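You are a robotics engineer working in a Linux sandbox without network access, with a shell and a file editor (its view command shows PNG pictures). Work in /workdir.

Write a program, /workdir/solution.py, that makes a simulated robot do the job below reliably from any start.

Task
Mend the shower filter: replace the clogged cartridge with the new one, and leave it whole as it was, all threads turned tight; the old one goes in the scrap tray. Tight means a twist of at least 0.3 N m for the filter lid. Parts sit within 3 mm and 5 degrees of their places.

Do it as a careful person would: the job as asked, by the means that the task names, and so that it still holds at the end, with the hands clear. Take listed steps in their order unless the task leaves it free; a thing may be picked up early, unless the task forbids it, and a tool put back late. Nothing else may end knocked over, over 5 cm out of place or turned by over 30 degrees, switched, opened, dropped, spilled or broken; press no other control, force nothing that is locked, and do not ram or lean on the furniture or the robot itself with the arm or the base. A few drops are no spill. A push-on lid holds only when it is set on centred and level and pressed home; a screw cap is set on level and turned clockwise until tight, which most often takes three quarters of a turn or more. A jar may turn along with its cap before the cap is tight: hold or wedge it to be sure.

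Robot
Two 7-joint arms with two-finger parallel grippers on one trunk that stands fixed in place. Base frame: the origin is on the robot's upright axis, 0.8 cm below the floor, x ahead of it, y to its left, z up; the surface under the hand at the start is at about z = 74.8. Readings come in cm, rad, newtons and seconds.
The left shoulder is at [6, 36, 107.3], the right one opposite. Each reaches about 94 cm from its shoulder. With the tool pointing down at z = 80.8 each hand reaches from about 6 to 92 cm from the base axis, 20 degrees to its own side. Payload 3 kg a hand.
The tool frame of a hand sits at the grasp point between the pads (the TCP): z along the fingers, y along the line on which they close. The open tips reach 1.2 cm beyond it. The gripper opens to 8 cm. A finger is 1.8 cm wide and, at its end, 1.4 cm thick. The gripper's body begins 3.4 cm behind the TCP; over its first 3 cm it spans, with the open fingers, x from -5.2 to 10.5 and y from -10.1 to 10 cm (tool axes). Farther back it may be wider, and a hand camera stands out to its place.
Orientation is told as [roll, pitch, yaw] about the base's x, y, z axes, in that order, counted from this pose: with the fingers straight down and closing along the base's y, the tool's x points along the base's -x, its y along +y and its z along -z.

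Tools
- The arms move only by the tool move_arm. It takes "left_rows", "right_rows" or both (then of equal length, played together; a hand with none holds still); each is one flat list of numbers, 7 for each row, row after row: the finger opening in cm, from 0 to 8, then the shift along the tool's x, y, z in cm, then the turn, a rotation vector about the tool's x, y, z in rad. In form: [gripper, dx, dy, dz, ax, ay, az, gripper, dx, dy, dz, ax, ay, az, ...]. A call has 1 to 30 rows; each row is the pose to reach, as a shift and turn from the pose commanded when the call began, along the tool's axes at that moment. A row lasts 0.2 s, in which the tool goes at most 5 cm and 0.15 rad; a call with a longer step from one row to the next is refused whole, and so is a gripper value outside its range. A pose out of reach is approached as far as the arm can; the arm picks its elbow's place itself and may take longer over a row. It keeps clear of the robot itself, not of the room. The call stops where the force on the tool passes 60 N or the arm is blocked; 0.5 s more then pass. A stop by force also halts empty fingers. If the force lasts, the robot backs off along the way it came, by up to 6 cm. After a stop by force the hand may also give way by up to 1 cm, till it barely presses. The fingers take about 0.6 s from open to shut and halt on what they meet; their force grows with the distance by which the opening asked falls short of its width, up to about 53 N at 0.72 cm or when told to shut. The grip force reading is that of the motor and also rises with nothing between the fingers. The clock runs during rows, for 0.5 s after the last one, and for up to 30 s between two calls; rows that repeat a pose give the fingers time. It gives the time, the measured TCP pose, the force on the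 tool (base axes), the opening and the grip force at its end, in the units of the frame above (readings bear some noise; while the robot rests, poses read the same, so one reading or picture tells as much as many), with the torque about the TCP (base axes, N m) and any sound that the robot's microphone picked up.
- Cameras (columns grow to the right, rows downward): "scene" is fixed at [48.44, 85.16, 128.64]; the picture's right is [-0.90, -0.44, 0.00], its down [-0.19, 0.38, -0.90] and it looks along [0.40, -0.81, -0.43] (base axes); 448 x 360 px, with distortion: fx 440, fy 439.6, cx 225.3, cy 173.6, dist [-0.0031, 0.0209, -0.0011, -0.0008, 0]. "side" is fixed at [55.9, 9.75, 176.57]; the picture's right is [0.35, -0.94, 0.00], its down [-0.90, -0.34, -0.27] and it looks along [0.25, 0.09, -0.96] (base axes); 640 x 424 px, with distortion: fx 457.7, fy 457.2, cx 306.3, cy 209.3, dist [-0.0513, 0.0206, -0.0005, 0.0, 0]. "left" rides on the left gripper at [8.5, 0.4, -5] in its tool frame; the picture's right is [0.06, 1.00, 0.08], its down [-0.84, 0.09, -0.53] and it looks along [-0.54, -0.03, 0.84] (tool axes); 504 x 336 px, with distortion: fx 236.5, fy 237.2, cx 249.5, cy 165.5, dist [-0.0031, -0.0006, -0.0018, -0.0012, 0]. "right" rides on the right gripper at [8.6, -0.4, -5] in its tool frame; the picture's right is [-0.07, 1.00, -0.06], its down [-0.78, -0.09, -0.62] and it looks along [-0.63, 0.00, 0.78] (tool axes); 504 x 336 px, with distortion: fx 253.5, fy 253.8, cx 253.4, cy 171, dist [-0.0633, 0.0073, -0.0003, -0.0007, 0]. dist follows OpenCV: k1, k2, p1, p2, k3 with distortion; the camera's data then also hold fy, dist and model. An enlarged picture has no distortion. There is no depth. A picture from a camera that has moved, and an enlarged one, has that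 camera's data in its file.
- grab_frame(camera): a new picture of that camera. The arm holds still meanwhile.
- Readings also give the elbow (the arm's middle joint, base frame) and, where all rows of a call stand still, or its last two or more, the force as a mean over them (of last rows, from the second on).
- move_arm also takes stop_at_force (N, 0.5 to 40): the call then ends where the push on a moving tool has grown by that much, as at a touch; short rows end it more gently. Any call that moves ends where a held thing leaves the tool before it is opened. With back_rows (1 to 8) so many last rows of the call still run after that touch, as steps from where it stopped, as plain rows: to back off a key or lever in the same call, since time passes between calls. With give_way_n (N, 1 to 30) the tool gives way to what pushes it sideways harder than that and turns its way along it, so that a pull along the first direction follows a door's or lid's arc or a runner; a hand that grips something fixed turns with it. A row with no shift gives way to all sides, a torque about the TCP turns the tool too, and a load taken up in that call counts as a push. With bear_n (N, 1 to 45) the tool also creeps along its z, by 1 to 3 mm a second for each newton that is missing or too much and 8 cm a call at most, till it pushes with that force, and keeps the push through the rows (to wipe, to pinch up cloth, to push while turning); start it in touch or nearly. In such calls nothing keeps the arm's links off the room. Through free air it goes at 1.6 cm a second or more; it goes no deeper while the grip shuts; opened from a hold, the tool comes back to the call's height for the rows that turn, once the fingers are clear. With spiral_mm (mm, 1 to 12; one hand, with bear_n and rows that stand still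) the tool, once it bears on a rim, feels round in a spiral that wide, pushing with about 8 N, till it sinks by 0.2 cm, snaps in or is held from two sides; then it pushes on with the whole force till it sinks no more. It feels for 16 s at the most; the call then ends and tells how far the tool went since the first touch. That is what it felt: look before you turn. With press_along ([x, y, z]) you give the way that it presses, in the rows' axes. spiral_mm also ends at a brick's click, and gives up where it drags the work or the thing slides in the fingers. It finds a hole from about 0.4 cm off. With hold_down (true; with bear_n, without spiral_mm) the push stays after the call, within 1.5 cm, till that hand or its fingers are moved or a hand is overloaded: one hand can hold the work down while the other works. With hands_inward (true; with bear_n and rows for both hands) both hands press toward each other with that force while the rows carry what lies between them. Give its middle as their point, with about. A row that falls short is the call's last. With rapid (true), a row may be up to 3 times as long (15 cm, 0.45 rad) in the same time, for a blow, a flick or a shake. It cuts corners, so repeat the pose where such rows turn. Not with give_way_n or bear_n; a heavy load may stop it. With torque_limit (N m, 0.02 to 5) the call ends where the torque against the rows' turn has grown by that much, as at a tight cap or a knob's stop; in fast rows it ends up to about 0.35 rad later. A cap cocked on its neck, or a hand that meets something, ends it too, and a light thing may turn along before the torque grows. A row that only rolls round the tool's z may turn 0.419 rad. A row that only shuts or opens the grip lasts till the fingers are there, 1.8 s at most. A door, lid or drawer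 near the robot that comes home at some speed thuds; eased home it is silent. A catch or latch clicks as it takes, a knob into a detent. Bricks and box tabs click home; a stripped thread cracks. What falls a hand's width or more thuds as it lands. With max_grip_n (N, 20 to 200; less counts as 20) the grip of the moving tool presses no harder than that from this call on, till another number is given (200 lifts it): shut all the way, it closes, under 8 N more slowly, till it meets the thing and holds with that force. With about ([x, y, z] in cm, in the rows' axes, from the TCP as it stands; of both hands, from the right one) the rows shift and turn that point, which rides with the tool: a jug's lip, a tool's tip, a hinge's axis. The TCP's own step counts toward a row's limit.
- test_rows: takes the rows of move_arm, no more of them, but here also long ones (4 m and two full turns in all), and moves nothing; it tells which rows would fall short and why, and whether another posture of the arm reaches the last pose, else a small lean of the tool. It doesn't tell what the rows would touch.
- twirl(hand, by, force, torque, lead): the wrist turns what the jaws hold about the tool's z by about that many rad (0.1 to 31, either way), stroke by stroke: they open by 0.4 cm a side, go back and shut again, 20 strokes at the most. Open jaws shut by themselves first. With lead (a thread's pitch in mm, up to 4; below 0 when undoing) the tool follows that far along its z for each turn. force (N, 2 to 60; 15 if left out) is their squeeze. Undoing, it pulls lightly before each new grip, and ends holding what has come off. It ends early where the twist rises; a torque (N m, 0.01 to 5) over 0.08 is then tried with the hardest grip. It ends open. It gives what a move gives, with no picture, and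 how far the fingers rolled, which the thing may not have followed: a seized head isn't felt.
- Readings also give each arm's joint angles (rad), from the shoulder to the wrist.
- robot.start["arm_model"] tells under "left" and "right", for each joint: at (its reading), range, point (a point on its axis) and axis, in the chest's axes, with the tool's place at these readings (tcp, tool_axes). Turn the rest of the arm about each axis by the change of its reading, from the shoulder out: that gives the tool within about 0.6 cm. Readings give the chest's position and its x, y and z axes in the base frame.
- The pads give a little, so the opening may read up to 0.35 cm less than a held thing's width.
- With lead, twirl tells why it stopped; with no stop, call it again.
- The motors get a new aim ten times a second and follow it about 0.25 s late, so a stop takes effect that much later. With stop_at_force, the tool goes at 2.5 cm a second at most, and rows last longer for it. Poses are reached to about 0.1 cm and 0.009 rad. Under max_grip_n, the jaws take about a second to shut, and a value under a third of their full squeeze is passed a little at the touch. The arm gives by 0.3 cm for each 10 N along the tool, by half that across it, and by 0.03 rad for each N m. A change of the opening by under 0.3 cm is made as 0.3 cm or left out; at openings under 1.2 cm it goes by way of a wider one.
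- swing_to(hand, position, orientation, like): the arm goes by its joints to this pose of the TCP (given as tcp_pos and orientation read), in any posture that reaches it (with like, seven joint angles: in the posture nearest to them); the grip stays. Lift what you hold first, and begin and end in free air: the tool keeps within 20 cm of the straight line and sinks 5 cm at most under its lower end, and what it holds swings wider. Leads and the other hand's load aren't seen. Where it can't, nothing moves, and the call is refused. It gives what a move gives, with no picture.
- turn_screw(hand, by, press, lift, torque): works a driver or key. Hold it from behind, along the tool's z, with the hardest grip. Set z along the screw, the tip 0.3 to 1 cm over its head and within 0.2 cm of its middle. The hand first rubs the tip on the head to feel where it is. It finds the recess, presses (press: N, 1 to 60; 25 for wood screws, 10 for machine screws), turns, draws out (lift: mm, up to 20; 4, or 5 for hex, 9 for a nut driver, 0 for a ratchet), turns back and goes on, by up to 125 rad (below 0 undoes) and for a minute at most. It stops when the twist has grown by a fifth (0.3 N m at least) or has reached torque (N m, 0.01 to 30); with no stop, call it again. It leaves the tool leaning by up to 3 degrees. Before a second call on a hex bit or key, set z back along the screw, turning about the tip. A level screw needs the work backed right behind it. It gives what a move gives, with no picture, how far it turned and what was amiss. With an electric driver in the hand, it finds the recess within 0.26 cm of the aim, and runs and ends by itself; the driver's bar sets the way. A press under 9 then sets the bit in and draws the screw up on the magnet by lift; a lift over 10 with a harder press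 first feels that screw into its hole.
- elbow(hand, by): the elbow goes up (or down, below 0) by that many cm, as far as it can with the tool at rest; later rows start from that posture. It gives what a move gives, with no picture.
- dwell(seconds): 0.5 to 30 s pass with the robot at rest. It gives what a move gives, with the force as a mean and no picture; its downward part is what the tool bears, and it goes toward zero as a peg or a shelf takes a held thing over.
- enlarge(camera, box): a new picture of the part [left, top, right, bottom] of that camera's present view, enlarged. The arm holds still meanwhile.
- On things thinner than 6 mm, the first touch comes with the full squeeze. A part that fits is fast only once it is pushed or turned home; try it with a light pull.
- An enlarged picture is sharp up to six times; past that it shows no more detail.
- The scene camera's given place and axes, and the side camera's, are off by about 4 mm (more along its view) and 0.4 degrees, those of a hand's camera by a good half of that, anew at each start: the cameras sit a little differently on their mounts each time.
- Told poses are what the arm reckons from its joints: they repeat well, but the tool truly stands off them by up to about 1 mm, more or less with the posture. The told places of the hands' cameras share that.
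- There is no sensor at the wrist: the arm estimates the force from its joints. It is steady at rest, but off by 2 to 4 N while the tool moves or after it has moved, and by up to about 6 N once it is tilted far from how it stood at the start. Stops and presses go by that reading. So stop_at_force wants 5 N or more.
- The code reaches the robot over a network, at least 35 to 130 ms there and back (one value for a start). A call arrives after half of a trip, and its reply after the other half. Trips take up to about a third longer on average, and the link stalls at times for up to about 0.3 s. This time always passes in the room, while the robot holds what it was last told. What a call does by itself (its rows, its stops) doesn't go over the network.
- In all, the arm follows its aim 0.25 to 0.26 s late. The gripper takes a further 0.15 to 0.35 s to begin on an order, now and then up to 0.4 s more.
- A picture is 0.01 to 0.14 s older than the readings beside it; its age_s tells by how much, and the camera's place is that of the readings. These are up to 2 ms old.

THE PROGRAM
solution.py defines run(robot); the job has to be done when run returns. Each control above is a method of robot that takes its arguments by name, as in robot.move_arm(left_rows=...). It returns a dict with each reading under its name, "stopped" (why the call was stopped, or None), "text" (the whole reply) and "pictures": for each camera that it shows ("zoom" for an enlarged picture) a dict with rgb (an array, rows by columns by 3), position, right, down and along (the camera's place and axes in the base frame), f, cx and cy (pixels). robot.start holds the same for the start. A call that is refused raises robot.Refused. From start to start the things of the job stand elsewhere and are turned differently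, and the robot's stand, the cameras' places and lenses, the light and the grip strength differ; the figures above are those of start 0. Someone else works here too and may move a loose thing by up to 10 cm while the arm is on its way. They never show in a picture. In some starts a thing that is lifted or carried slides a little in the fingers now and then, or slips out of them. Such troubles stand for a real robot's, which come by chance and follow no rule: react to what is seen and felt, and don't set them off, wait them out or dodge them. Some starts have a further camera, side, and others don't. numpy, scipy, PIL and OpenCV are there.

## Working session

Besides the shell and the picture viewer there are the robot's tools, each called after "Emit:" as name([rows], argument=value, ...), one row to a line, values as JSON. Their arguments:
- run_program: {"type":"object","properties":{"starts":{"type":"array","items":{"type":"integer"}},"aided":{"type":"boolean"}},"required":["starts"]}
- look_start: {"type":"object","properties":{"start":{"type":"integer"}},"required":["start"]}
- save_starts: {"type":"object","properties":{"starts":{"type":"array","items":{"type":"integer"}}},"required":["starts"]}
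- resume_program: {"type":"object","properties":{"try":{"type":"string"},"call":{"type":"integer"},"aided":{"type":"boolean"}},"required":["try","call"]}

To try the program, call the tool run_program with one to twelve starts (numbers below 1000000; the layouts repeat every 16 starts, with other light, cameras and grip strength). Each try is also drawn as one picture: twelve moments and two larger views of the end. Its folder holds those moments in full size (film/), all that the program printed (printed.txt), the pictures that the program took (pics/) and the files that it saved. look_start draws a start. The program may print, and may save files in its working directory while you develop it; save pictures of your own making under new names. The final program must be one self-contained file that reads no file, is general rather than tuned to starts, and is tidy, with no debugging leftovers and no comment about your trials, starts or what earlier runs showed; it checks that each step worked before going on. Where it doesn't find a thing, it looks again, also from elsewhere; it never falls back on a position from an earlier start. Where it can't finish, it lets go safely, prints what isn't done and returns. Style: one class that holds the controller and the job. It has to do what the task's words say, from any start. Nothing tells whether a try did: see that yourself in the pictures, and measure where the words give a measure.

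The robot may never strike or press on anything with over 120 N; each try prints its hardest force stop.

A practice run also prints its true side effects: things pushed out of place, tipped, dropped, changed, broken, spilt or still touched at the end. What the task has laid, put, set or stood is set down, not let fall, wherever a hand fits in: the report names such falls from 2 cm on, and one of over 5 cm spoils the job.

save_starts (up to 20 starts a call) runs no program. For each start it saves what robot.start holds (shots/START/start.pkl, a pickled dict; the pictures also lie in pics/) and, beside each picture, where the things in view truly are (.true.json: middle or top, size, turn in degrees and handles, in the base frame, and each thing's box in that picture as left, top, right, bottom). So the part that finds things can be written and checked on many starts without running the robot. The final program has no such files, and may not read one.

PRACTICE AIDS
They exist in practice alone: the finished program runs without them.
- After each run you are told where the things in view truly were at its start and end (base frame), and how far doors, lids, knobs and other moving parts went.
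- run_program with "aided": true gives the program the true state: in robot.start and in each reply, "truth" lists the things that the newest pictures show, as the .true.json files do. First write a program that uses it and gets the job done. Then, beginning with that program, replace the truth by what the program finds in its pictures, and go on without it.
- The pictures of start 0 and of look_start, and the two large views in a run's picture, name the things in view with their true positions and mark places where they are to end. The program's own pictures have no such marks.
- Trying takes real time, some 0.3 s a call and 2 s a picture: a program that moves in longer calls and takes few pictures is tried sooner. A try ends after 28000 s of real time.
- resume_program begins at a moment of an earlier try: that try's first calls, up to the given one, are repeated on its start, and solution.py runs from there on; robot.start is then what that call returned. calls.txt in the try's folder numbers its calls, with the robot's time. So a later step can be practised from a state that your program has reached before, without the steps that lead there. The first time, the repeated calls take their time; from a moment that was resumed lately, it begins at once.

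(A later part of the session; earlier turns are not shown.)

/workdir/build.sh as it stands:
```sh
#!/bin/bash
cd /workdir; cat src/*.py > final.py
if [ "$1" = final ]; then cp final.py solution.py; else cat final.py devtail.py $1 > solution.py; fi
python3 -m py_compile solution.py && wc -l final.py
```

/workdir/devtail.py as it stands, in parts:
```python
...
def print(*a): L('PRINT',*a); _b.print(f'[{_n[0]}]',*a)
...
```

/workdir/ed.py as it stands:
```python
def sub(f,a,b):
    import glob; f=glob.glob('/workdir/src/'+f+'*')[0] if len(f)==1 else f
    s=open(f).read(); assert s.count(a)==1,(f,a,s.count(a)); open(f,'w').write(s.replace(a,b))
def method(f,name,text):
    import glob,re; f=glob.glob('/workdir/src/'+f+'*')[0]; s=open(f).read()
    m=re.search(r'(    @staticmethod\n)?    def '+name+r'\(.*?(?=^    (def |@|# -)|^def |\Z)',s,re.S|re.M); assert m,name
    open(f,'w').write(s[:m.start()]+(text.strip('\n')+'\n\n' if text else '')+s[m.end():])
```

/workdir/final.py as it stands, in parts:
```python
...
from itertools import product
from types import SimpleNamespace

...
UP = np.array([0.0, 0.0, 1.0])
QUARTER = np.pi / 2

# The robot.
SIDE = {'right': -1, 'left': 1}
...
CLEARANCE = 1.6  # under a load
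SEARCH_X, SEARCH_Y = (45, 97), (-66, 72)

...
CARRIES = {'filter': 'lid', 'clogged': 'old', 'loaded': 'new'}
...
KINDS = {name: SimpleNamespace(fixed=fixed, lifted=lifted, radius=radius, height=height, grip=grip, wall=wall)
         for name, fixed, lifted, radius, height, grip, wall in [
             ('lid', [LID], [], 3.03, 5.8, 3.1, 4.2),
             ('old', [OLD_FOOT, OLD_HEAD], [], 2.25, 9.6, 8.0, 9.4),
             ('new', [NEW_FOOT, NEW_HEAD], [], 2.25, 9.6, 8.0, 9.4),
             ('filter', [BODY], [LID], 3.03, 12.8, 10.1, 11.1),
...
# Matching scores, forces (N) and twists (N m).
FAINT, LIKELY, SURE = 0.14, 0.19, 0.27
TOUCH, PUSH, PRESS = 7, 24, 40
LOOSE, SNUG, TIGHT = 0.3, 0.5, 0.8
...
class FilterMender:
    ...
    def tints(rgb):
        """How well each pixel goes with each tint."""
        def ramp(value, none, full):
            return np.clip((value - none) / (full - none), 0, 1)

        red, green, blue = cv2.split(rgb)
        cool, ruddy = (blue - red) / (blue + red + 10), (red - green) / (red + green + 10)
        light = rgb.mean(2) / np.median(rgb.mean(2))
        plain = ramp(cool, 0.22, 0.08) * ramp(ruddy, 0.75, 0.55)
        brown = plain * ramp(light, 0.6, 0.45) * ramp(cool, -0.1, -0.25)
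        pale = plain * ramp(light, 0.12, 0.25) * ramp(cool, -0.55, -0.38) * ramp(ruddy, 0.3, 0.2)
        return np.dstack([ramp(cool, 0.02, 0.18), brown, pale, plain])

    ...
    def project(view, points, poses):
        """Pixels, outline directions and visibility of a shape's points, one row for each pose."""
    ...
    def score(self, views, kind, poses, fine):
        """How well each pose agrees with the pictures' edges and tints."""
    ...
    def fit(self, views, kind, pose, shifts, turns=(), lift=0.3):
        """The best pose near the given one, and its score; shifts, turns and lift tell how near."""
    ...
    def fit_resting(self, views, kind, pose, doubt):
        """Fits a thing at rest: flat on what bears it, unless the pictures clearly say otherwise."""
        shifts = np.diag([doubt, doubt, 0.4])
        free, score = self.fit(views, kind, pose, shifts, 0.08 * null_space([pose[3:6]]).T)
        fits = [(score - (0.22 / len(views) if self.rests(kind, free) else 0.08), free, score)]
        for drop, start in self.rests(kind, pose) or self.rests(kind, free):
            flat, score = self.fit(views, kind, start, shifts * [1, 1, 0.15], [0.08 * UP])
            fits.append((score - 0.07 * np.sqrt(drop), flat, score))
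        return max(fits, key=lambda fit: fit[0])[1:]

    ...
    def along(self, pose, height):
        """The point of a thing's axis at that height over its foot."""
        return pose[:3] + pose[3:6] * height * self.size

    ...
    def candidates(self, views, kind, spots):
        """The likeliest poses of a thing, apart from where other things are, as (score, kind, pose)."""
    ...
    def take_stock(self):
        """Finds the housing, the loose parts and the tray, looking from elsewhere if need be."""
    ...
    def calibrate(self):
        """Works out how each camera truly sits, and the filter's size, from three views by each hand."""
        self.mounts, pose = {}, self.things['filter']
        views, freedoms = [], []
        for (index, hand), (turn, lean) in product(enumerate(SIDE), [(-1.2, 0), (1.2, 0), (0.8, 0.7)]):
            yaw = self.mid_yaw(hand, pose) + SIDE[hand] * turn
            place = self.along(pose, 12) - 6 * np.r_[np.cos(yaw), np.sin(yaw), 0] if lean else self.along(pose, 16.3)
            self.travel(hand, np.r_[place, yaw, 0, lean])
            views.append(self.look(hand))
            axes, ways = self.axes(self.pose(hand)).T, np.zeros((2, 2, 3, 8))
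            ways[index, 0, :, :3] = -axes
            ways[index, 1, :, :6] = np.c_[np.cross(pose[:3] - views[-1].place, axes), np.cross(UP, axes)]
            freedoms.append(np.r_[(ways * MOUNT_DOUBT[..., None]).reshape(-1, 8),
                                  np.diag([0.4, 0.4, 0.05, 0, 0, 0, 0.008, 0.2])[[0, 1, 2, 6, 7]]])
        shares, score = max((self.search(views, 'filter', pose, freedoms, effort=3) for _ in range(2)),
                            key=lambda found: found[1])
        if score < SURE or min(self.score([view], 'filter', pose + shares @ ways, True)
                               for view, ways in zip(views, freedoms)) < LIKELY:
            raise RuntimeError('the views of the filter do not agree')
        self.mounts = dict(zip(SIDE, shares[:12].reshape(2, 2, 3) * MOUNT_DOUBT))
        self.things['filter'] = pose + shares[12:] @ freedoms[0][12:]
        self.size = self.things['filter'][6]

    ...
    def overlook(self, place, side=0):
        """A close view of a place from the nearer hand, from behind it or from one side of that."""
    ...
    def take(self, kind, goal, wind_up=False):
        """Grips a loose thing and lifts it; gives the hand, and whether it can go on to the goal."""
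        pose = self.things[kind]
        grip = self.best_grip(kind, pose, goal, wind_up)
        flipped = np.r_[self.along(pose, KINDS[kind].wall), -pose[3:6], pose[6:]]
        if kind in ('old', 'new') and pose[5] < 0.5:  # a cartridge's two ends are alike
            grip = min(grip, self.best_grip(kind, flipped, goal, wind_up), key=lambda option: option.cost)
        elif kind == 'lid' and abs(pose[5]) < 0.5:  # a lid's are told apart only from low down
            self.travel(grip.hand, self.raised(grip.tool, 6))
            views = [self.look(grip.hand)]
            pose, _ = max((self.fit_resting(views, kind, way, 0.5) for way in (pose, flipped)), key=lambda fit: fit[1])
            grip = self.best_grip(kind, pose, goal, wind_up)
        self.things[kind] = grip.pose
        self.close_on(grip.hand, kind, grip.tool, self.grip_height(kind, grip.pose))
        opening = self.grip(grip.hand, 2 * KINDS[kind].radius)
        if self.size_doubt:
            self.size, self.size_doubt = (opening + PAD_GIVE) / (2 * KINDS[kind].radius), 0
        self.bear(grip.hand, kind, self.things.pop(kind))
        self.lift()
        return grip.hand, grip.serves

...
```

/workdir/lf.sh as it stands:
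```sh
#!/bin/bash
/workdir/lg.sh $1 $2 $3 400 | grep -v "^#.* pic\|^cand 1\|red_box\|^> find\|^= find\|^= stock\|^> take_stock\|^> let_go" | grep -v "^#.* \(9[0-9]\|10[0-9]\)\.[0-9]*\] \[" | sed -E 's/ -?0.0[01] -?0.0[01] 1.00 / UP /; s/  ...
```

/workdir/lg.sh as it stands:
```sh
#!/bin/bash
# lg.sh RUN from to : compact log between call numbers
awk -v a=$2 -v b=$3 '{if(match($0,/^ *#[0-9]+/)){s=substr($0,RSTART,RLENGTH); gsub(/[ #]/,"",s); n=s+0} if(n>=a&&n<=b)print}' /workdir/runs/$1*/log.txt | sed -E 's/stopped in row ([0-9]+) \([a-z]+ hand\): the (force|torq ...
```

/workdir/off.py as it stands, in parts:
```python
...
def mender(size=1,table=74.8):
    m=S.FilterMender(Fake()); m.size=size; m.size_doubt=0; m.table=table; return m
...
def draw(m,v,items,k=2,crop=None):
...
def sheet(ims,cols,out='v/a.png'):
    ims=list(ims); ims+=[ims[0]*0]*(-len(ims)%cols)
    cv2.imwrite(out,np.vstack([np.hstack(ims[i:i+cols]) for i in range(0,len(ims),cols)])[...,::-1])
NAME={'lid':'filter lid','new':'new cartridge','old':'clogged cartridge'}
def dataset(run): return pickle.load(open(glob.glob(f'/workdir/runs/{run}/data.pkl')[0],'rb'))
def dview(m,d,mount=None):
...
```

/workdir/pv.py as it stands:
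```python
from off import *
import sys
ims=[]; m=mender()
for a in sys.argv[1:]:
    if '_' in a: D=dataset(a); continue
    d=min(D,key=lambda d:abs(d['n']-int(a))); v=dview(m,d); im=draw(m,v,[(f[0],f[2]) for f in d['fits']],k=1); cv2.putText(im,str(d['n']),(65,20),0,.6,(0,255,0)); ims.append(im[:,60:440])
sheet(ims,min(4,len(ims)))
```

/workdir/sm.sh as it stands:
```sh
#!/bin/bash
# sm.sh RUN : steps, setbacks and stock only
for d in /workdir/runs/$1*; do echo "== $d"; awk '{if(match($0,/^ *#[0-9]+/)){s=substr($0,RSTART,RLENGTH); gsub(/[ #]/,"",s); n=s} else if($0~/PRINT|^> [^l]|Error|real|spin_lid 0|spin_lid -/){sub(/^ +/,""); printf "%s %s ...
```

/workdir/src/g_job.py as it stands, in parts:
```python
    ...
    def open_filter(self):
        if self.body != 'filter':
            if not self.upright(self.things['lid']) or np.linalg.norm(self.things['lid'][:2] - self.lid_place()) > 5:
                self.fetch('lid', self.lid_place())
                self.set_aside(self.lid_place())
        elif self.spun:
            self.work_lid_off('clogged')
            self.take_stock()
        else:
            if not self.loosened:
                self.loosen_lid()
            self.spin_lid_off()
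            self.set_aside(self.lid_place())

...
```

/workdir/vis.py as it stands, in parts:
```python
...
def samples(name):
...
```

```bash
cd /workdir && ./sm.sh 041_start106; ./lg.sh 041_start106 250 262 170; ./lg.sh 041_start106 262 482 200 | grep "^cand . old\|PRINT\|^= stock" | cut -c1-200
```

```text
== /workdir/runs/041_start106
2 > take_stock; 18 > get_ready; 56 > open_filter; 115 = spin_lid 0.78; 119 PRINT Setback: the lid has slipped out.; 122 > take_stock; 143 > open_filter; 236 > discard_old; 257 PRINT Setback: the old cartridge has slipped out.; 260 > take_stock; 349 PRINT Setback: the old cartridge is not to be seen.; 350 > take_stock; 442 > discard_old; 482 KeyError: 'old'; 482 real 1017 cpu 129; 
#250 t557.6 r n9 [67.77 -9.06 93.49] [0.005 -0.6 1.569] F [-1.1 -0.3 0.1] tw 0.15 o 4.45 
> leave_housing
> unhand left housing
#251 t559.3 l n3 [64.84 -1.57 79.95] [-0.019 1.548 1.55] F [-0.3 0.1 2.5] tw 0.16 o 8.0 
#252 pic left
= fit_resting housing ([64.86 -2.05 74.35 UP 1.01 0.00],0.39) truth@252 [64.9 -2.1] foot 74.5 tilt 0 yaw -3.0
#253 t561.2 l n6 [64.88 5.92 81.0] [-0.054 1.546 1.517] F [-0.8 -0.6 1.7] tw 0.10 o 8.0 
#254 pic left
= fit_resting housing ([64.82 -1.91 74.54 UP 1.01 0.00],0.44) truth@254 [64.9 -2.1] foot 74.5 tilt 0 yaw -3.0
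#255 t566.7 l n24 [63.27 20.34 101.57] [-0.002 0.668 0.674] F [-0.4 -0.4 0.1] tw 0.12 o 8.0 
#256 t570.5 l n16 [61.91 30.93 105.42] [0.002 -0.005 0.002] F [-1.0 0.1 0.9] tw -0.06 o 8.0 
> set_down [83.00 -6.98] 76.05
#257 t571.9 r n23 [67.96 -8.95 86.29] [0.005 -0.601 1.56] F [-0.8 -1.3 2.4] tw 0.05 o 1.57 stopped in row 6 (right hand): the held thing left the tool; the commanded pose
PRINT Setback: the old cartridge has slipped out.
> let_go
#258 t573.9 r n3 [67.95 -8.96 86.28] [0.005 -0.601 1.56] F [-0.6 -0.6 3.1] tw 0.06 o 7.95 
#259 t579.2 r n24 [62.94 -27.48 104.01] [0.0 -0.101 0.251] F [-0.1 0.7 2.0] tw 0.17 o 7.95 
#260 t580.8 r n5 [62.0 -31.06 105.48] [-0.004 0.005 0.002] F [0.0 0.3 1.2] tw 0.12 o 7.95 
> take_stock
#261 t582.7 r n7 [59.07 -16.89 105.43] [0.005 0.005 0.002] F [0.4 0.1 1.7] tw 0.18 o 7.95 
#262 t584.7 l n7 [58.96 16.99 105.46] [0.004 -0.004 0.002] F [-1.2 -0.9 0.9] tw 0.13 o 8.0 
cand 1 old 0.32 [72.  -3.3 76.7] 90| 0.21 [81.7 -8.9 77.8] 90| 0.21 [79.6 -8.8 78.4] 90|
cand 1 old 0.24 [67.8  2.1 81. ] 18| 0.18 [79.7 -4.1 77.9] 90| 0.16 [70.1 -0.1 80.5] 0|
cand 2 old 0.26 [71.8 -3.3 76.7] 90| 0.19 [64.  -0.7 83.9] 6| 0.19 [70.1 -0.2 80.1] 12|
cand 2 old 0.14 [61.7 -1.7 85.9] 8| 0.13 [65.3  1.5 85. ] 35| 0.10 [69.4 -1.3 76.8] 90|
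cand 2 old 0.19 [ 82.4 -11.5  76.7] 90| 0.18 [81.  -5.2 76.8] 79| 0.18 [ 81.8 -10.2  76.8] 90|
cand 1 old 0.22 [ 47.4 -21.5  76.7] 90| 0.22 [86.  -6.5 76.7] 90| 0.20 [68.6 -6.7 80.5] 0|
cand 1 old 0.42 [46.  10.5 78. ] 102| 0.31 [45.3 16.7 76.7] 90| 0.30 [45.1 20.2 76.8] 90|
cand 2 old 0.07 [62.9 -3.  84.1] 19| 0.06 [64.3 -2.1 86.6] 14| 0.06 [65.3 -3.8 84.3] 14|
cand 2 old 0.09 [63.3  0.  83.5] 22| 0.09 [64.7 -1.2 82.9] 22| 0.06 [66.6 -4.8 87.6] 33|
cand 2 old 0.11 [67.1 -4.9 87.3] 28| 0.06 [69.1 -6.4 85.5] 28| 0.05 [64.5 -6.2 87.1] 26|
cand 1 old 0.29 [64.7 -5.4 83.3] 26| 0.28 [71.8 -3.2 76.7] 90| 0.27 [63.5 -6.5 85.1] 25|
cand 1 old 0.20 [72.5 -1.2 76.7] 90| 0.20 [82.5 -4.6 76.7] 90| 0.17 [69.8 -0.9 80.5] 0|
cand 2 old 0.11 [69.1 -5.6 80.5] 0| 0.10 [69.5 -1.9 76.8] 90| 0.09 [65.1 -2.1 86.7] 6|
cand 2 old 0.26 [71.8 -3.2 76.7] 90| 0.17 [70.4 -0.2 78.9] 12| 0.14 [70.8 -3.5 76.7] 90|
cand 2 old 0.16 [82.2 -3.  77.8] 90| 0.15 [82.2 -3.  77.9] 90| 0.15 [85.  -9.1 76.8] 90|
cand 1 old 0.24 [ 94.4 -23.1  76.7] 90| 0.23 [72.1 -3.3 76.7] 90| 0.19 [60.6 -1.7 76.7] 90|
cand 1 old 0.29 [58.4  2.7 80.4] 12| 0.24 [97.5 23.9 76.7] 90| 0.22 [69.4  0.8 80.5] 0|
cand 2 old 0.08 [59.5 -1.5 79.2] 0| 0.08 [58.3  0.8 79.3] 0| 0.07 [66.2 -1.1 83.9] 37|
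cand 2 old 0.06 [93.6 24.5 80.5] 0| 0.06 [102.1  26.2  80.5] 0| 0.04 [95.4 19.3 76.8] 90|
cand 2 old 0.03 [65.5 -2.8 87.8] 14| 0.02 [63.9  0.8 85.5] 48| 0.02 [64.2  0.8 87.3] 27|
PRINT Setback: the old cartridge is not to be seen.
cand 1 old 0.31 [71.9 -3.2 76.7] 90| 0.21 [79.3 -9.2 78.3] 90| 0.21 [82.1 -8.9 76.7] 90|
cand 1 old 0.30 [63.7  0.2 84.6] 40| 0.20 [81.2 -4.5 78.3] 90| 0.18 [95.  44.7 80.5] 0|
cand 2 old 0.18 [71.5 -3.1 76.7] 90| 0.16 [70.3 -0.  79. ] 11| 0.12 [64.5 -1.4 85.7] 20|
cand 2 old 0.17 [61.2 -2.  80.1] 13| 0.14 [65.1 -0.4 83.6] 36| 0.14 [63.3 -2.7 84.6] 36|
cand 2 old 0.19 [ 81.9 -10.3  76.8] 90| 0.18 [ 81.8 -10.3  76.7] 90| 0.16 [82.2 -8.4 76. ] 77|
cand 1 old 0.28 [69.4 -6.4 79.5] 13| 0.23 [86.  -6.6 76.7] 90| 0.21 [82.6 -6.6 76.7] 90|
cand 1 old 0.43 [45.9 10.9 77.9] 102| 0.32 [45.1 21.4 77.9] 90| 0.30 [45.3 16.9 76.7] 90|
cand 2 old 0.07 [63.1 -3.1 83.3] 46| 0.07 [63.2 -3.5 84.9] 28| 0.06 [62.3 -1.  87.8] 35|
cand 2 old 0.10 [67.7 -3.3 87.5] 27| 0.10 [67.  -3.5 85.7] 46| 0.07 [64.9 -2.1 86.5] 4|
cand 2 old 0.09 [63.1  0.1 83.6] 22| 0.07 [45.3 12.7 76.8] 90| 0.06 [67.  -4.7 87.4] 32|
cand 1 old 0.27 [64.5 -5.9 86.3] 27| 0.25 [71.8 -3.2 76.7] 90| 0.22 [81.6 -8.4 76.7] 90|
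cand 1 old 0.20 [82.5 -4.6 76.7] 90| 0.19 [71.4 -3.2 76.7] 90| 0.16 [68.8  3.  80.5] 0|
cand 2 old 0.13 [64.1 -6.6 85.4] 33| 0.08 [66.5 -6.6 76.7] 90| 0.08 [65.4 -2.3 86.4] 9|
cand 2 old 0.16 [70.3 -0.3 79.7] 12| 0.15 [71.1 -3.7 76.7] 90| 0.11 [64.8 -1.4 84.7] 20|
cand 2 old 0.18 [ 81.9 -10.3  76.8] 90| 0.16 [ 81.9 -10.3  76.7] 90| 0.16 [84.  -3.  76.8] 90|
cand 1 old 0.24 [70.9 -8.  76.7] 90| 0.22 [ 97.5 -22.8  76.7] 90| 0.18 [60.5 -1.8 76.7] 90|
cand 1 old 0.28 [58.5  2.6 80.2] 11| 0.23 [97.8 23.8 76.8] 90| 0.20 [69.4  0.8 80.5] 0|
cand 2 old 0.08 [59.6 -1.5 79.3] 0| 0.07 [65.9 -1.1 84.3] 33| 0.06 [64.5 -2.7 86.9] 13|
cand 2 old 0.30 [71.9 -3.3 76.7] 90| 0.11 [64.5 -2.1 85.4] 20| 0.09 [66.2 -2.5 86.7] 26|
= stock housing {'housing': '[65.05 -2.15 74.30 UP 1.01 0.00]' 'lid': '[63.05 -20.06 74.42 0.00 0.00 1.00 1.01 0.00]' 'new': '[77.59 27.98 75.71 0.00 0.00 1.00 1.01 0.00]' 'old': '[69.06 -7.23 76.70 0
= stock clogged {'clogged': '[56.20 -12.07 73.29 0.09 -0.01 1.00 1.01 0.32]' 'lid': '[63.04 -20.01 74.41 UP 1.01 0.00]' 'new': '[77.57 27.99 75.73 0.00 0.00 1.00 1.01 0.00]'} [83.04 -7.00] {'new cartr
```

```bash
cd /workdir && ./lg.sh 041_start106 275 300 200 | grep -B3 "^cand 2 old 0.26" | grep pic; ./lg.sh 041_start106 455 482 200 | grep "^cand . \(clog\|hous\)"; python3 pv.py 041_start106 263 264 284 286
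```

```text
#282 pic right
#284 pic right
cand 1 clogged 0.30 [ 57.  -12.2  79.7] 0| 0.29 [ 59.6 -19.2  79.2] 9| 0.22 [ 46.1 -16.2  79.7] 0|
cand 1 housing 0.41 [ 57.2 -11.9  78.3] 9| 0.40 [ 45.9 -15.9  78.5] 6| 0.32 [65.1 -1.5 78.5] 0|
cand 1 clogged 0.26 [ 56.8 -11.5  79.7] 0| 0.25 [ 60.6 -11.4  77.4] 90| 0.19 [44.9 14.  79.7] 0|
cand 1 housing 0.32 [64.7 -1.6 78.5] 0| 0.29 [44.9 14.  78.5] 0| 0.25 [47.8  6.4 78.2] 13|
cand 2 clogged 0.29 [ 56.7 -12.1  78.5] 5| 0.15 [ 55.1 -10.7  79.5] 17| 0.14 [ 55.  -15.   78.6] 90|
cand 2 housing 0.15 [ 58.9 -14.   77.4] 90| 0.15 [ 56.2 -12.6  78.5] 0| 0.12 [58.3 -7.2 79.7] 0|
```

View /workdir/v/a.png

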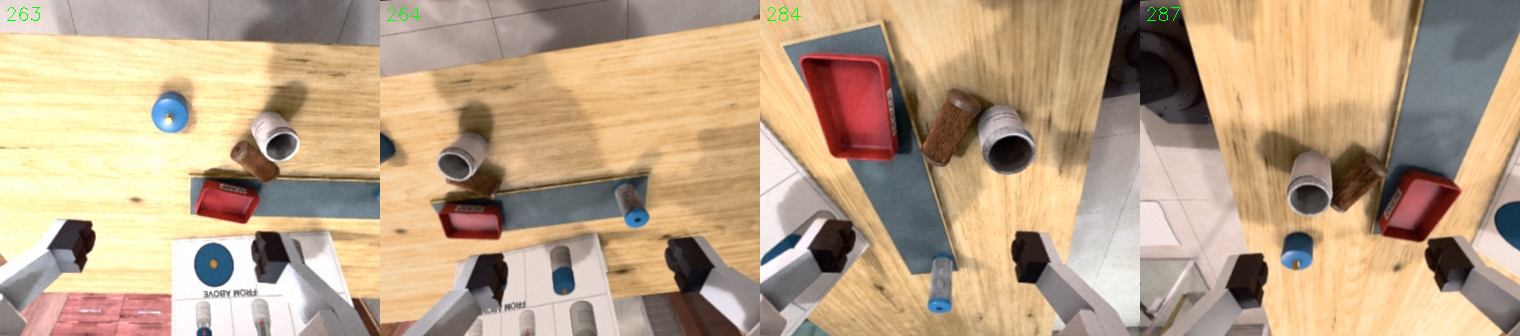

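```bash
cd /workdir && cat > t3.py <<'EOF'
from off import *
m=mender(); R={}
for run in sorted(glob.glob('runs/02[235]_*')+glob.glob('runs/039_*')+glob.glob('runs/0[4-9]*')):
    run=run[5:]
    try: D=dataset(run)
    except Exception as e: continue
    for d in D:
        for k,p in [(f[0],f[2]) for f in d['fits'][:1] if f[0]!='flank']:
            t=d['truth'].get(NAME.get(k,'filter housing'))
            if not t or np.linalg.norm(np.array(t['centre'][:2])-p[:2])>1: continue
            v=dview(m,d); T=m.samples[k][1]
            x,y,_,_,seen=m.project(v,T,p[None].astype(np.float32))
            c=cv2.remap(v.rgb,x,y,cv2.INTER_LINEAR)[0]
            for tint in range(3):
                s=seen[0]&(T[:,4]==tint)
                if s.sum()<4: continue
                r,g,b=np.median(c[s],0)
                R.setdefault((tint,k if k in NAME else 'body'),{}).setdefault((run,d['hand']),[]).append(((b-r)/(b+r+10),(r-g)/(r+g+10),(g-b)/(g+b+10),(r+g+b)/3/np.median(v.rgb.mean(2))))
pickle.dump(R,open('tints.pkl','wb'))
np.set_printoptions(precision=2,suppress=True,linewidth=200)
for k,A in sorted(R.items()):
    a=np.vstack(list(A.values())); q=np.percentile(a,[0,3,50,97,100],axis=0).T
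    print(['BLUE','BROWN','PALE'][k[0]],k[1],len(a),'cool',q[0],'ruddy',q[1],'g-b',q[2],'light',q[3])
    rel=np.vstack([np.array(x)-np.median(R[2,'body'][r][:4],0) for r,x in A.items() if r in R[2,'body']]); q=np.percentile(rel,[0,3,50,97,100],axis=0).T
    print('      rel cool',q[0],'ruddy',q[1],'g-b',q[2])
EOF
time python3 t3.py
```

```text
BLUE body 910 cool [-0.04  0.07  0.36  0.55  0.7 ] ruddy [-0.54 -0.41 -0.23 -0.02  0.11] g-b [-0.3  -0.25 -0.13 -0.03  0.02] light [0.26 0.29 0.46 0.92 1.24]
      rel cool [0.12 0.21 0.49 0.65 0.84] ruddy [-0.62 -0.47 -0.31 -0.09  0.02] g-b [-0.38 -0.3  -0.19 -0.11 -0.07]
BLUE lid 329 cool [0.06 0.2  0.42 0.6  0.68] ruddy [-0.63 -0.46 -0.29 -0.1  -0.03] g-b [-0.36 -0.21 -0.14 -0.06 -0.03] light [0.09 0.26 0.46 0.84 1.07]
      rel cool [0.24 0.38 0.56 0.72 0.79] ruddy [-0.68 -0.55 -0.36 -0.2  -0.13] g-b [-0.4  -0.29 -0.21 -0.14 -0.11]
BLUE new 158 cool [0.16 0.22 0.43 0.59 0.64] ruddy [-0.49 -0.44 -0.3  -0.11 -0.04] g-b [-0.26 -0.23 -0.15 -0.09 -0.04] light [0.28 0.29 0.44 0.61 0.72]
      rel cool [0.33 0.39 0.56 0.72 0.76] ruddy [-0.58 -0.51 -0.37 -0.21 -0.12] g-b [-0.31 -0.29 -0.23 -0.16 -0.13]
BROWN body 71 cool [-0.84 -0.81 -0.75 -0.59 -0.57] ruddy [0.17 0.17 0.26 0.38 0.39] g-b [0.34 0.4  0.6  0.72 0.72] light [0.12 0.13 0.19 0.32 0.33]
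      rel cool [-0.75 -0.72 -0.61 -0.48 -0.42] ruddy [0.1  0.13 0.2  0.28 0.3 ] g-b [0.31 0.35 0.54 0.66 0.68]
BROWN old 143 cool [-0.86 -0.85 -0.77 -0.6  -0.49] ruddy [0.16 0.17 0.27 0.38 0.49] g-b [0.26 0.37 0.64 0.75 0.77] light [0.14 0.2  0.27 0.44 0.51]
      rel cool [-0.75 -0.72 -0.62 -0.41 -0.38] ruddy [0.06 0.11 0.19 0.28 0.36] g-b [0.24 0.29 0.57 0.69 0.72]
PALE body 1013 cool [-0.43 -0.29 -0.15 -0.05 -0.01] ruddy [-0.01  0.02  0.07  0.14  0.19] g-b [-0.02  0.    0.07  0.17  0.33] light [0.46 0.55 0.91 1.42 1.8 ]
      rel cool [-0.34 -0.12 -0.    0.04  0.16] ruddy [-0.09 -0.02  0.    0.06  0.11] g-b [-0.07 -0.03  0.    0.07  0.25]
PALE new 158 cool [-0.28 -0.22 -0.11 -0.01  0.02] ruddy [-0.01  0.    0.04  0.12  0.13] g-b [-0.04 -0.03  0.06  0.15  0.21] light [0.26 0.32 0.61 0.87 0.92]
      rel cool [-0.14 -0.09  0.01  0.1   0.13] ruddy [-0.06 -0.05 -0.02  0.02  0.05] g-b [-0.08 -0.07 -0.    0.07  0.14]
real	1m6.243s
user	1m7.455s
sys	0m2.419s
```

```bash
cd /workdir && cat > pairs.py <<'EOF'
from off import *
import re
def pairs(pat):
    for run in sorted(sum((glob.glob('runs/'+p) for p in pat),[])):
        run=run[5:]
        try: D={d['n']:d for d in dataset(run)}
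        except Exception: continue
        pics=[]
        for l in open(f'runs/{run}/log.txt'):
            l=l.strip()
            if re.match(r'#\d+ pic',l): pics.append(int(l.split()[0][1:]))
            q=re.match(r'cand 2 (\w+) ([-\d.]+) \[([^\]]*)\] (\d+)',l)
            if q and pics[-1] in D:
                k=q[1]; d=D[pics[-1]]; t=d['truth'].get(NAME.get(k,'filter housing')); p=np.array(q[3].split(),float)
                place=np.mean([D[n]['tool'][:2]+3*np.array([np.cos(D[n]['tool'][3]),np.sin(D[n]['tool'][3])]) for n in pics[-2:]],0)
                fresh=bool(t) and t['n']>=pics[-2]-12
                yield SimpleNamespace(run=run,n=pics[-1],kind=k,score=float(q[2]),tilt=int(q[4]),p=p,place=place,t=t,ds=[D[n] for n in pics[-2:]],
                    true=fresh and np.linalg.norm(np.array(t['centre'][:2])-p[:2])<2.6, there=fresh and np.abs(np.array(t['centre'][:2])-place).max()<4.5)
if __name__=='__main__':
    R={}
    for x in pairs(['02[235]_*','039_*','04*']): R.setdefault((x.kind,bool(x.true),x.true and x.t['tilt']>20),[]).append(x.score)
    for k,a in sorted(R.items()): print(k,len(a),*(sorted(a)[:10] if k[1] else sorted(a)[::-1][:10]))
EOF
python3 pairs.py
```

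```text
('clogged', False, np.False_) 12 0.29 0.11 0.11 0.1 0.1 0.09 0.08 0.07 0.07 0.06
('clogged', True, False) 86 0.07 0.09 0.11 0.12 0.13 0.14 0.15 0.15 0.15 0.26
('clogged', True, True) 1 0.13
('filter', False, np.False_) 34 0.16 0.15 0.15 0.15 0.14 0.14 0.14 0.13 0.13 0.13
('filter', True, False) 104 0.06 0.06 0.06 0.06 0.06 0.06 0.06 0.06 0.06 0.06
('filter', True, True) 1 0.33
('housing', False, np.False_) 19 0.22 0.21 0.2 0.19 0.19 0.18 0.17 0.17 0.17 0.16
('housing', True, False) 27 0.16 0.21 0.21 0.3 0.31 0.31 0.32 0.32 0.32 0.32
('lid', False, np.False_) 109 0.29 0.28 0.28 0.28 0.27 0.27 0.26 0.25 0.25 0.25
('lid', True, False) 62 0.37 0.41 0.43 0.43 0.44 0.44 0.44 0.44 0.44 0.45
('lid', True, True) 35 0.42 0.45 0.45 0.45 0.45 0.46 0.46 0.46 0.46 0.47
('loaded', False, np.False_) 12 0.19 0.17 0.13 0.12 0.12 0.12 0.12 0.11 0.11 0.1
('loaded', True, False) 29 0.1 0.1 0.14 0.14 0.15 0.42 0.42 0.43 0.44 0.45
('new', False, np.False_) 1 0.13
('new', True, False) 128 0.3 0.33 0.34 0.35 0.36 0.36 0.37 0.38 0.38 0.38
('old', False, np.False_) 49 0.34 0.33 0.29 0.27 0.26 0.26 0.26 0.21 0.19 0.19
('old', True, False) 16 0.14 0.16 0.17 0.19 0.21 0.22 0.22 0.24 0.27 0.36
('old', True, True) 4 0.18 0.26 0.26 0.3
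```

```bash
cd /workdir && cat > t4.py <<'EOF'
from pairs import *
for x in pairs(['02[235]_*','039_*','04*']):
    if (x.kind=='old' and (x.true or x.there or x.score>.2)) or (x.kind=='lid' and not x.true and x.score>.245) or (x.kind=='housing' and .19<x.score<.31):
        print(x.run,x.n,x.kind,x.score,x.p,x.tilt,'T' if x.true else 'F',x.t and (x.t['centre'],x.t['tilt']))
EOF
python3 t4.py | cut -c1-110
```

```text
022_start4 239 old 0.39 [64.   1.5 83.6] 1 T ([63.9, 1.5, 83.8], 0)
022_start4 269 old 0.38 [64.   1.6 83.6] 1 T ([63.9, 1.5, 83.8], 0)
022_start4 299 old 0.38 [64.   1.5 83.6] 1 T ([63.9, 1.5, 83.8], 0)
022_start4 333 old 0.38 [64.   1.5 83.6] 1 T ([63.9, 1.5, 83.8], 0)
022_start4 348 housing 0.22 [51.1 21.4 79.9] 17 F ([63.9, 1.4, 78.5], 0)
022_start4 367 old 0.37 [64.   1.6 83.6] 1 T ([63.9, 1.5, 83.8], 0)
022_start4 401 old 0.36 [64.   1.5 83.6] 0 T ([63.9, 1.5, 83.8], 0)
022_start4 435 old 0.24 [62.1  1.7 85.1] 32 T ([63.9, 1.5, 83.8], 0)
022_start4 439 old 0.27 [64.3  1.7 83.7] 4 T ([63.9, 1.5, 83.8], 0)
022_start4 444 old 0.14 [63.2  2.8 84.5] 25 T ([63.9, 1.5, 83.8], 0)
022_start4 454 old 0.17 [63.  -0.5 85.6] 49 T ([63.9, 1.5, 83.8], 0)
022_start4 463 old 0.16 [63.  -0.9 85.3] 27 T ([63.9, 1.5, 83.8], 0)
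022_start4 473 old 0.38 [63.8  1.5 83.6] 2 T ([63.9, 1.5, 83.8], 0)
023_start7 189 housing 0.21 [45.1 11.6 77. ] 89 F ([63.7, 0.1, 77.4], 0)
023_start9 281 housing 0.21 [68.   1.8 77.2] 0 T ([68.0, 1.8, 77.2], 0)
023_start9 306 housing 0.21 [67.8  1.9 77.2] 0 T ([67.9, 1.9, 77.2], 0)
025_start11 145 lid 0.27 [100.3  13.7  77.6] 136 F ([25.1, 17.9, 2.7], 147)
025_start11 174 lid 0.25 [78.1 35.9 76.8] 154 F ([25.1, 17.9, 2.7], 147)
025_start11 221 lid 0.27 [100.2  13.7  77.7] 137 F ([25.1, 17.9, 2.7], 147)
025_start11 304 lid 0.26 [100.   13.9  78. ] 138 F ([25.1, 17.9, 2.7], 147)
025_start11 319 lid 0.29 [64.3 -3.2 87.1] 36 F ([25.1, 17.9, 2.7], 147)
025_start11 353 lid 0.28 [100.1  13.7  77.8] 137 F ([25.1, 17.9, 2.7], 147)
025_start4 278 old 0.26 [66.   0.4 86.6] 2 F ([84.0, -3.4, 80.7], 0)
025_start4 308 old 0.26 [66.1  0.3 85.9] 1 F ([84.0, -3.4, 80.7], 0)
025_start4 312 old 0.21 [84.  -3.1 80.5] 0 T ([84.0, -3.4, 80.7], 0)
025_start4 317 old 0.26 [66.3  0.3 86.4] 3 F ([84.0, -3.4, 80.7], 0)
025_start4 327 old 0.27 [66.   0.3 86. ] 1 F ([84.0, -3.4, 80.7], 0)
025_start4 370 old 0.22 [84.1 -3.1 80.5] 0 T ([84.0, -3.4, 80.7], 0)
025_start4 399 old 0.33 [66.1  0.3 85.9] 1 F ([84.0, -3.4, 80.7], 0)
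025_start4 438 old 0.34 [66.   0.3 84.7] 2 F ([84.0, -3.4, 80.7], 0)
025_start4 480 old 0.29 [66.   0.3 85.9] 2 F ([84.0, -3.4, 80.7], 0)
025_start4 494 housing 0.2 [44.7 18.2 77.4] 90 F ([66.1, 0.0, 78.5], 0)
025_start4 551 old 0.19 [84.1 -3.1 80.5] 0 T ([84.0, -3.4, 80.7], 0)
025_start4 555 old 0.21 [64.5  0.2 85.1] 31 F ([84.0, -3.4, 80.7], 0)
025_start4 570 old 0.22 [84.  -3.2 80.5] 0 T ([84.0, -3.4, 80.7], 0)
025_start7 239 housing 0.3 [65.   1.6 77.5] 0 T ([65.1, 1.6, 77.4], 0)
025_start7 322 lid 0.25 [77.3 29.7 76.9] 149 F ([58.7, 7.0, 2.3], 180)
025_start7 365 lid 0.28 [77.7 25.7 76.2] 157 F ([58.7, 7.0, 2.3], 180)
025_start7 470 lid 0.25 [77.4 26.1 76.4] 78 F ([58.7, 7.0, 2.3], 180)
039_start19 789 lid 0.28 [68.2  1.  76.3] 159 F ([68.1, -7.0, 76.9], 0)
041_start106 284 old 0.26 [71.8 -3.3 76.7] 90 T ([71.7, -3.2, 76.7], 90)
041_start106 326 old 0.26 [71.8 -3.2 76.7] 90 T ([71.7, -3.2, 76.7], 90)
041_start106 379 old 0.18 [71.5 -3.1 76.7] 90 T ([71.7, -3.2, 76.7], 90)
041_start106 421 old 0.16 [70.3 -0.3 79.7] 12 F ([71.7, -3.2, 76.7], 90)
041_start106 440 old 0.3 [71.9 -3.3 76.7] 90 T ([71.7, -3.2, 76.7], 90)
```

```bash
cd /workdir && cat > t5.py <<'EOF'
from pairs import *
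ims=[]
for x in pairs(['025_start4','041_start106']):
    if x.kind=='old' and (x.run[:3],x.n) in(('041',284),('041',379),('025',312)):
        d=x.ds[0]; m=mender(d['size'],d['table']); V=[dview(m,d) for d in x.ds]
        s,k,p=max(m.candidates(V,'old',x.p[:2]+np.array(list(S.product([-.5,0,.5],repeat=2)))),key=lambda c:c[0])
        for v in V:
            T=m.samples['old'][1]; a,b,_,_,seen=m.project(v,T,p[None].astype(np.float32)); c=cv2.remap(v.rgb,a,b,1)[0][seen[0]&(T[:,4]==1)]
            r,g,b=np.median(c,0); sc=m.score([v],'old',p,True); v.tints=v.tints*0+1
            print(x.run,x.n,'%.2f'%s,sc,m.score([v],'old',p,True),np.round([(b-r)/(b+r+10),(r-g)/(r+g+10),(g-b)/(g+b+10),(r+g+b)/3/np.median(v.rgb.mean(2))],2))
            ims.append(draw(m,v,[('old',p)],k=2,crop=220))
sheet(ims,6)
EOF
python3 t5.py
```

```text
025_start4 312 0.44 [0.45142217] [0.45263352] [-0.81  0.47  0.54  0.21]
025_start4 312 0.44 [0.43099446] [0.43106969] [-0.82  0.42  0.6   0.25]
041_start106 284 0.26 [0.28343887] [0.30645365] [-0.4   0.22  0.2   0.43]
041_start106 284 0.26 [0.28897412] [0.29059671] [-0.45  0.24  0.24  0.37]
041_start106 379 0.25 [0.29377654] [0.29441261] [-0.47  0.24  0.26  0.31]
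041_start106 379 0.25 [0.26361559] [0.26441723] [-0.41  0.21  0.22  0.42]
```

View /workdir/v/a.png

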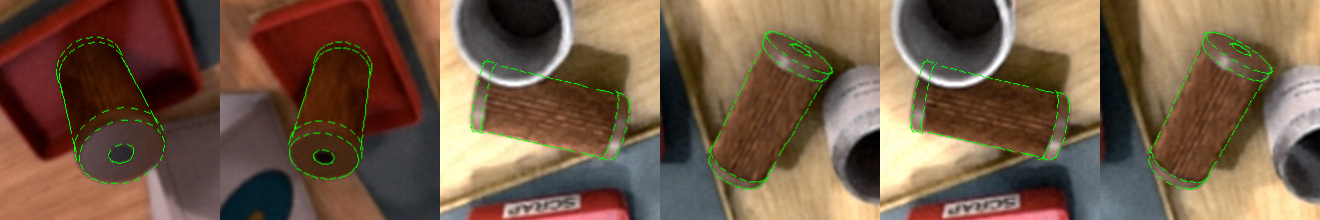

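```bash
cd /workdir && cat > e1.py <<'EOF'
from ed import *
sub('b',"ramp(cool, -0.55, -0.38) * ramp(ruddy, 0.3, 0.2)","ramp(cool, -0.48, -0.32) * ramp(ruddy, 0.26, 0.17)")
sub('b',"""        brown = plain * ramp(light, 0.6, 0.45) * ramp(cool, -0.1, -0.25)
""","""        brown = plain * ramp(light, 0.62, 0.47) * ramp(cool, -0.1, -0.25) * ramp(cool + ruddy, -0.02, -0.1)
""")
sub('a',"FAINT, LIKELY, SURE = 0.14, 0.19, 0.27\n","FAINT, LIKELY, SURE, CLEAR = 0.14, 0.19, 0.27, 0.33\nENOUGH = {'lid': CLEAR, 'old': 0.22}  # to take a thing as found, where that is not SURE\n")
method('c','find','''
    def inspect(self, place, kinds):
        """The kind and pose that agree best with views of a place from two sides, after their score."""
        views = [self.overlook(place, side) for side in (-1, 1)]
        spots = place + np.array(list(product(np.arange(-4, 4.1, 0.5), repeat=2)))
        score, kind, pose = max((found for kind in kinds for found in self.candidates(views, kind, spots)), key=FIRST)
        if kind in CARRIES and self.fit_resting(views, CARRIES[kind], pose, 0.6)[1] > score:
            score = 0  # the part on its own
        return score, kind, pose

    def find(self, kinds, surveys):
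        """Finds one thing that is of one of these kinds and notes its pose; gives the kind."""
        seen, visited, best = [], [], (0, None, None)
        for view, kind in product(surveys, kinds):
            seen += self.candidates([view], kind, product(range(*SEARCH_X), view.place[1] + np.arange(-32, 33)))
        for score, kind, pose in sorted(seen, key=FIRST, reverse=True):
            if score < FAINT or best[0] > CLEAR or len(visited) == 4:
                break
            place = self.along(pose, KINDS[kind].height / 2)[:2]
            if all(np.linalg.norm(place - other) > 3 for other in visited):
                visited.append(place)
                best = max(best, self.inspect(place, kinds), key=FIRST)
        score, kind, pose = best
        if score < ENOUGH.get(kind, SURE):
            return None
        self.things[kind] = pose
        return kind
''')
sub('a',"from types import","from operator import itemgetter\nfrom types import")
sub('a',"QUARTER = np.pi / 2\n","QUARTER = np.pi / 2\nFIRST, SECOND = itemgetter(0), itemgetter(1)\n")
sub('b',"key=lambda fit: fit[0])","key=FIRST)")
sub('c',"""for _ in range(2)),
                            key=lambda found: found[1])""","for _ in range(2)), key=SECOND)")
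sub('e',"key=lambda fit: fit[1])","key=SECOND)")
sub('a',"SEARCH_X, SEARCH_Y = (45, 97)","SEARCH_X, SEARCH_Y = (48, 97)")
sub('e',"""                self.take_stock()
        raise""","""                self.take_stock()
            if kind not in self.things:
                break
        raise""")
EOF
python3 e1.py && ./build.sh && ./sm.sh 041_start109 && ./lf.sh 041_start109 84 108 170
```

```text
1186 final.py
== /workdir/runs/041_start109
2 > take_stock; 18 > get_ready; 56 > open_filter; 99 = spin_lid -0.01; 102 PRINT Setback: the lid is still on its thread.; 109 > take_stock; 126 > open_filter; 340 > discard_old; 390 > insert_new; 457 > close_filter; 461 PRINT Setback: the lid is not where it was.; 463 > take_stock; 477 > close_filter; 511 = spin_lid 0.47; 600 > put_back; 619 PRINT The filter is mended.; 619 real 1706 cpu 55; 
= rest filter ([64.84 -0.28 74.44 UP 1.03 0.16],0.43) T [64.8 -0.3] foot 74.5 tilt 0 yaw -91.0 |  foot 81.7 yaw 7.0
#85 r n1 [64.8 -0.19 89.46] [0.004 0.0 -1.05] F [-0.6 0.8 1.9] tw 0.14 o 8.01 
#86 r n10 [64.82 -0.31 84.93] [0.002 0.0 -1.05] F [-1.9 -0.5 3.2] tw 0.17 o 8.01 
= rest filter ([64.82 -0.24 74.50 UP 1.03 0.20],0.41) T [64.8 -0.3] foot 74.5 tilt 0 yaw -91.0 |  foot 81.7 yaw 7.0
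#88 r n3 [64.81 -0.31 84.95] [0.004 -0.002 -1.05] F [-2.0 -0.7 3.3] tw 0.16 o 6.16 
> spin_lid right 1 inf
#89 r n2 [64.9 -0.26 84.93] [0.004 0.0 -1.05] F [-4.3 -0.9 13.7] tw 0.16 o 6.16 
#90 r n20 [64.88 -0.25 84.93] [0.002 0.001 -2.545] F [-1.1 1.6 3.6] tw 0.06 o 6.16 
#91 r n1 [64.88 -0.35 84.93] [0.002 0.001 -2.545] F [-0.4 2.2 -0.2] tw 0.07 o 6.16 
#92 r n3 [64.88 -0.35 84.94] [0.002 0.001 -2.545] F [-0.6 1.6 -0.3] tw 0.07 o 7.07 
#93 r n12 [64.84 -0.26 84.96] [-0.002 -0.002 -1.059] F [0.2 0.9 -0.2] tw 0.07 o 7.07 
= rest filter ([64.89 -0.26 74.48 UP 1.03 0.19],0.41) T [64.8 -0.3] foot 74.5 tilt 0 yaw -179.0 |  foot 81.7 yaw -78.0
#95 r n1 [64.84 -0.26 84.95] [-0.002 -0.002 -1.051] F [0.1 0.7 -0.4] tw 0.09 o 7.07 
#96 r n3 [64.9 -0.36 84.97] [0.0 0.002 -1.049] F [1.0 1.8 0.0] tw 0.10 o 6.24 
#97 r n2 [64.98 -0.29 84.96] [0.002 0.002 -1.05] F [-1.4 0.8 11.6] tw 0.11 o 6.24 
#98 r n20 [64.95 -0.22 84.95] [0.0 0.003 -2.54] F [-2.1 -0.1 8.5] tw 0.10 o 6.24 
#99 r n1 [64.89 -0.32 84.98] [0.0 0.003 -2.538] F [-1.3 1.0 2.2] tw 0.07 o 6.24 
= spin_lid -0.01
= rest filter ([64.97 -0.35 74.44 UP 1.03 0.22],0.45) T [64.9 -0.3] foot 74.5 tilt 0 yaw 93.0 |  foot 81.7 yaw -164.0
#101 r n4 [64.93 -0.37 86.45] [0.0 0.005 -2.538] F [-1.1 0.6 -2.6] tw 0.05 o 6.24 
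= fit flank ([65.03 -0.38 74.44 UP 1.03 0.00],0.31) T [64.9 -0.4] foot 75.9 tilt 0 yaw 93.0
= fit flank ([65.03 -0.40 76.00 UP 1.03 0.00],0.44) T [64.9 -0.4] foot 75.9 tilt 0 yaw 93.0
PRINT Setback: the lid is still on its thread.
#103 r n3 [64.92 -0.36 86.41] [0.0 0.003 -2.538] F [-1.1 0.6 -2.6] tw 0.05 o 6.24 
#104 r n3 [64.92 -0.36 86.41] [0.0 0.003 -2.538] F [-1.1 0.6 -2.6] tw 0.05 o 6.24 
#105 r n20 [64.94 -0.3 84.96] [0.0 0.003 -2.538] F [0.1 0.1 -0.4] tw 0.12 o 6.24 STOP5 force
#106 r n24 [64.91 -0.3 84.96] [0.0 0.003 -2.538] F [0.2 0.4 -0.7] tw 0.11 o 6.24 STOP4 force
#107 r n3 [64.91 -0.3 84.96] [0.0 0.005 -2.538] F [0.0 0.4 2.0] tw 0.10 o 8.01 
```

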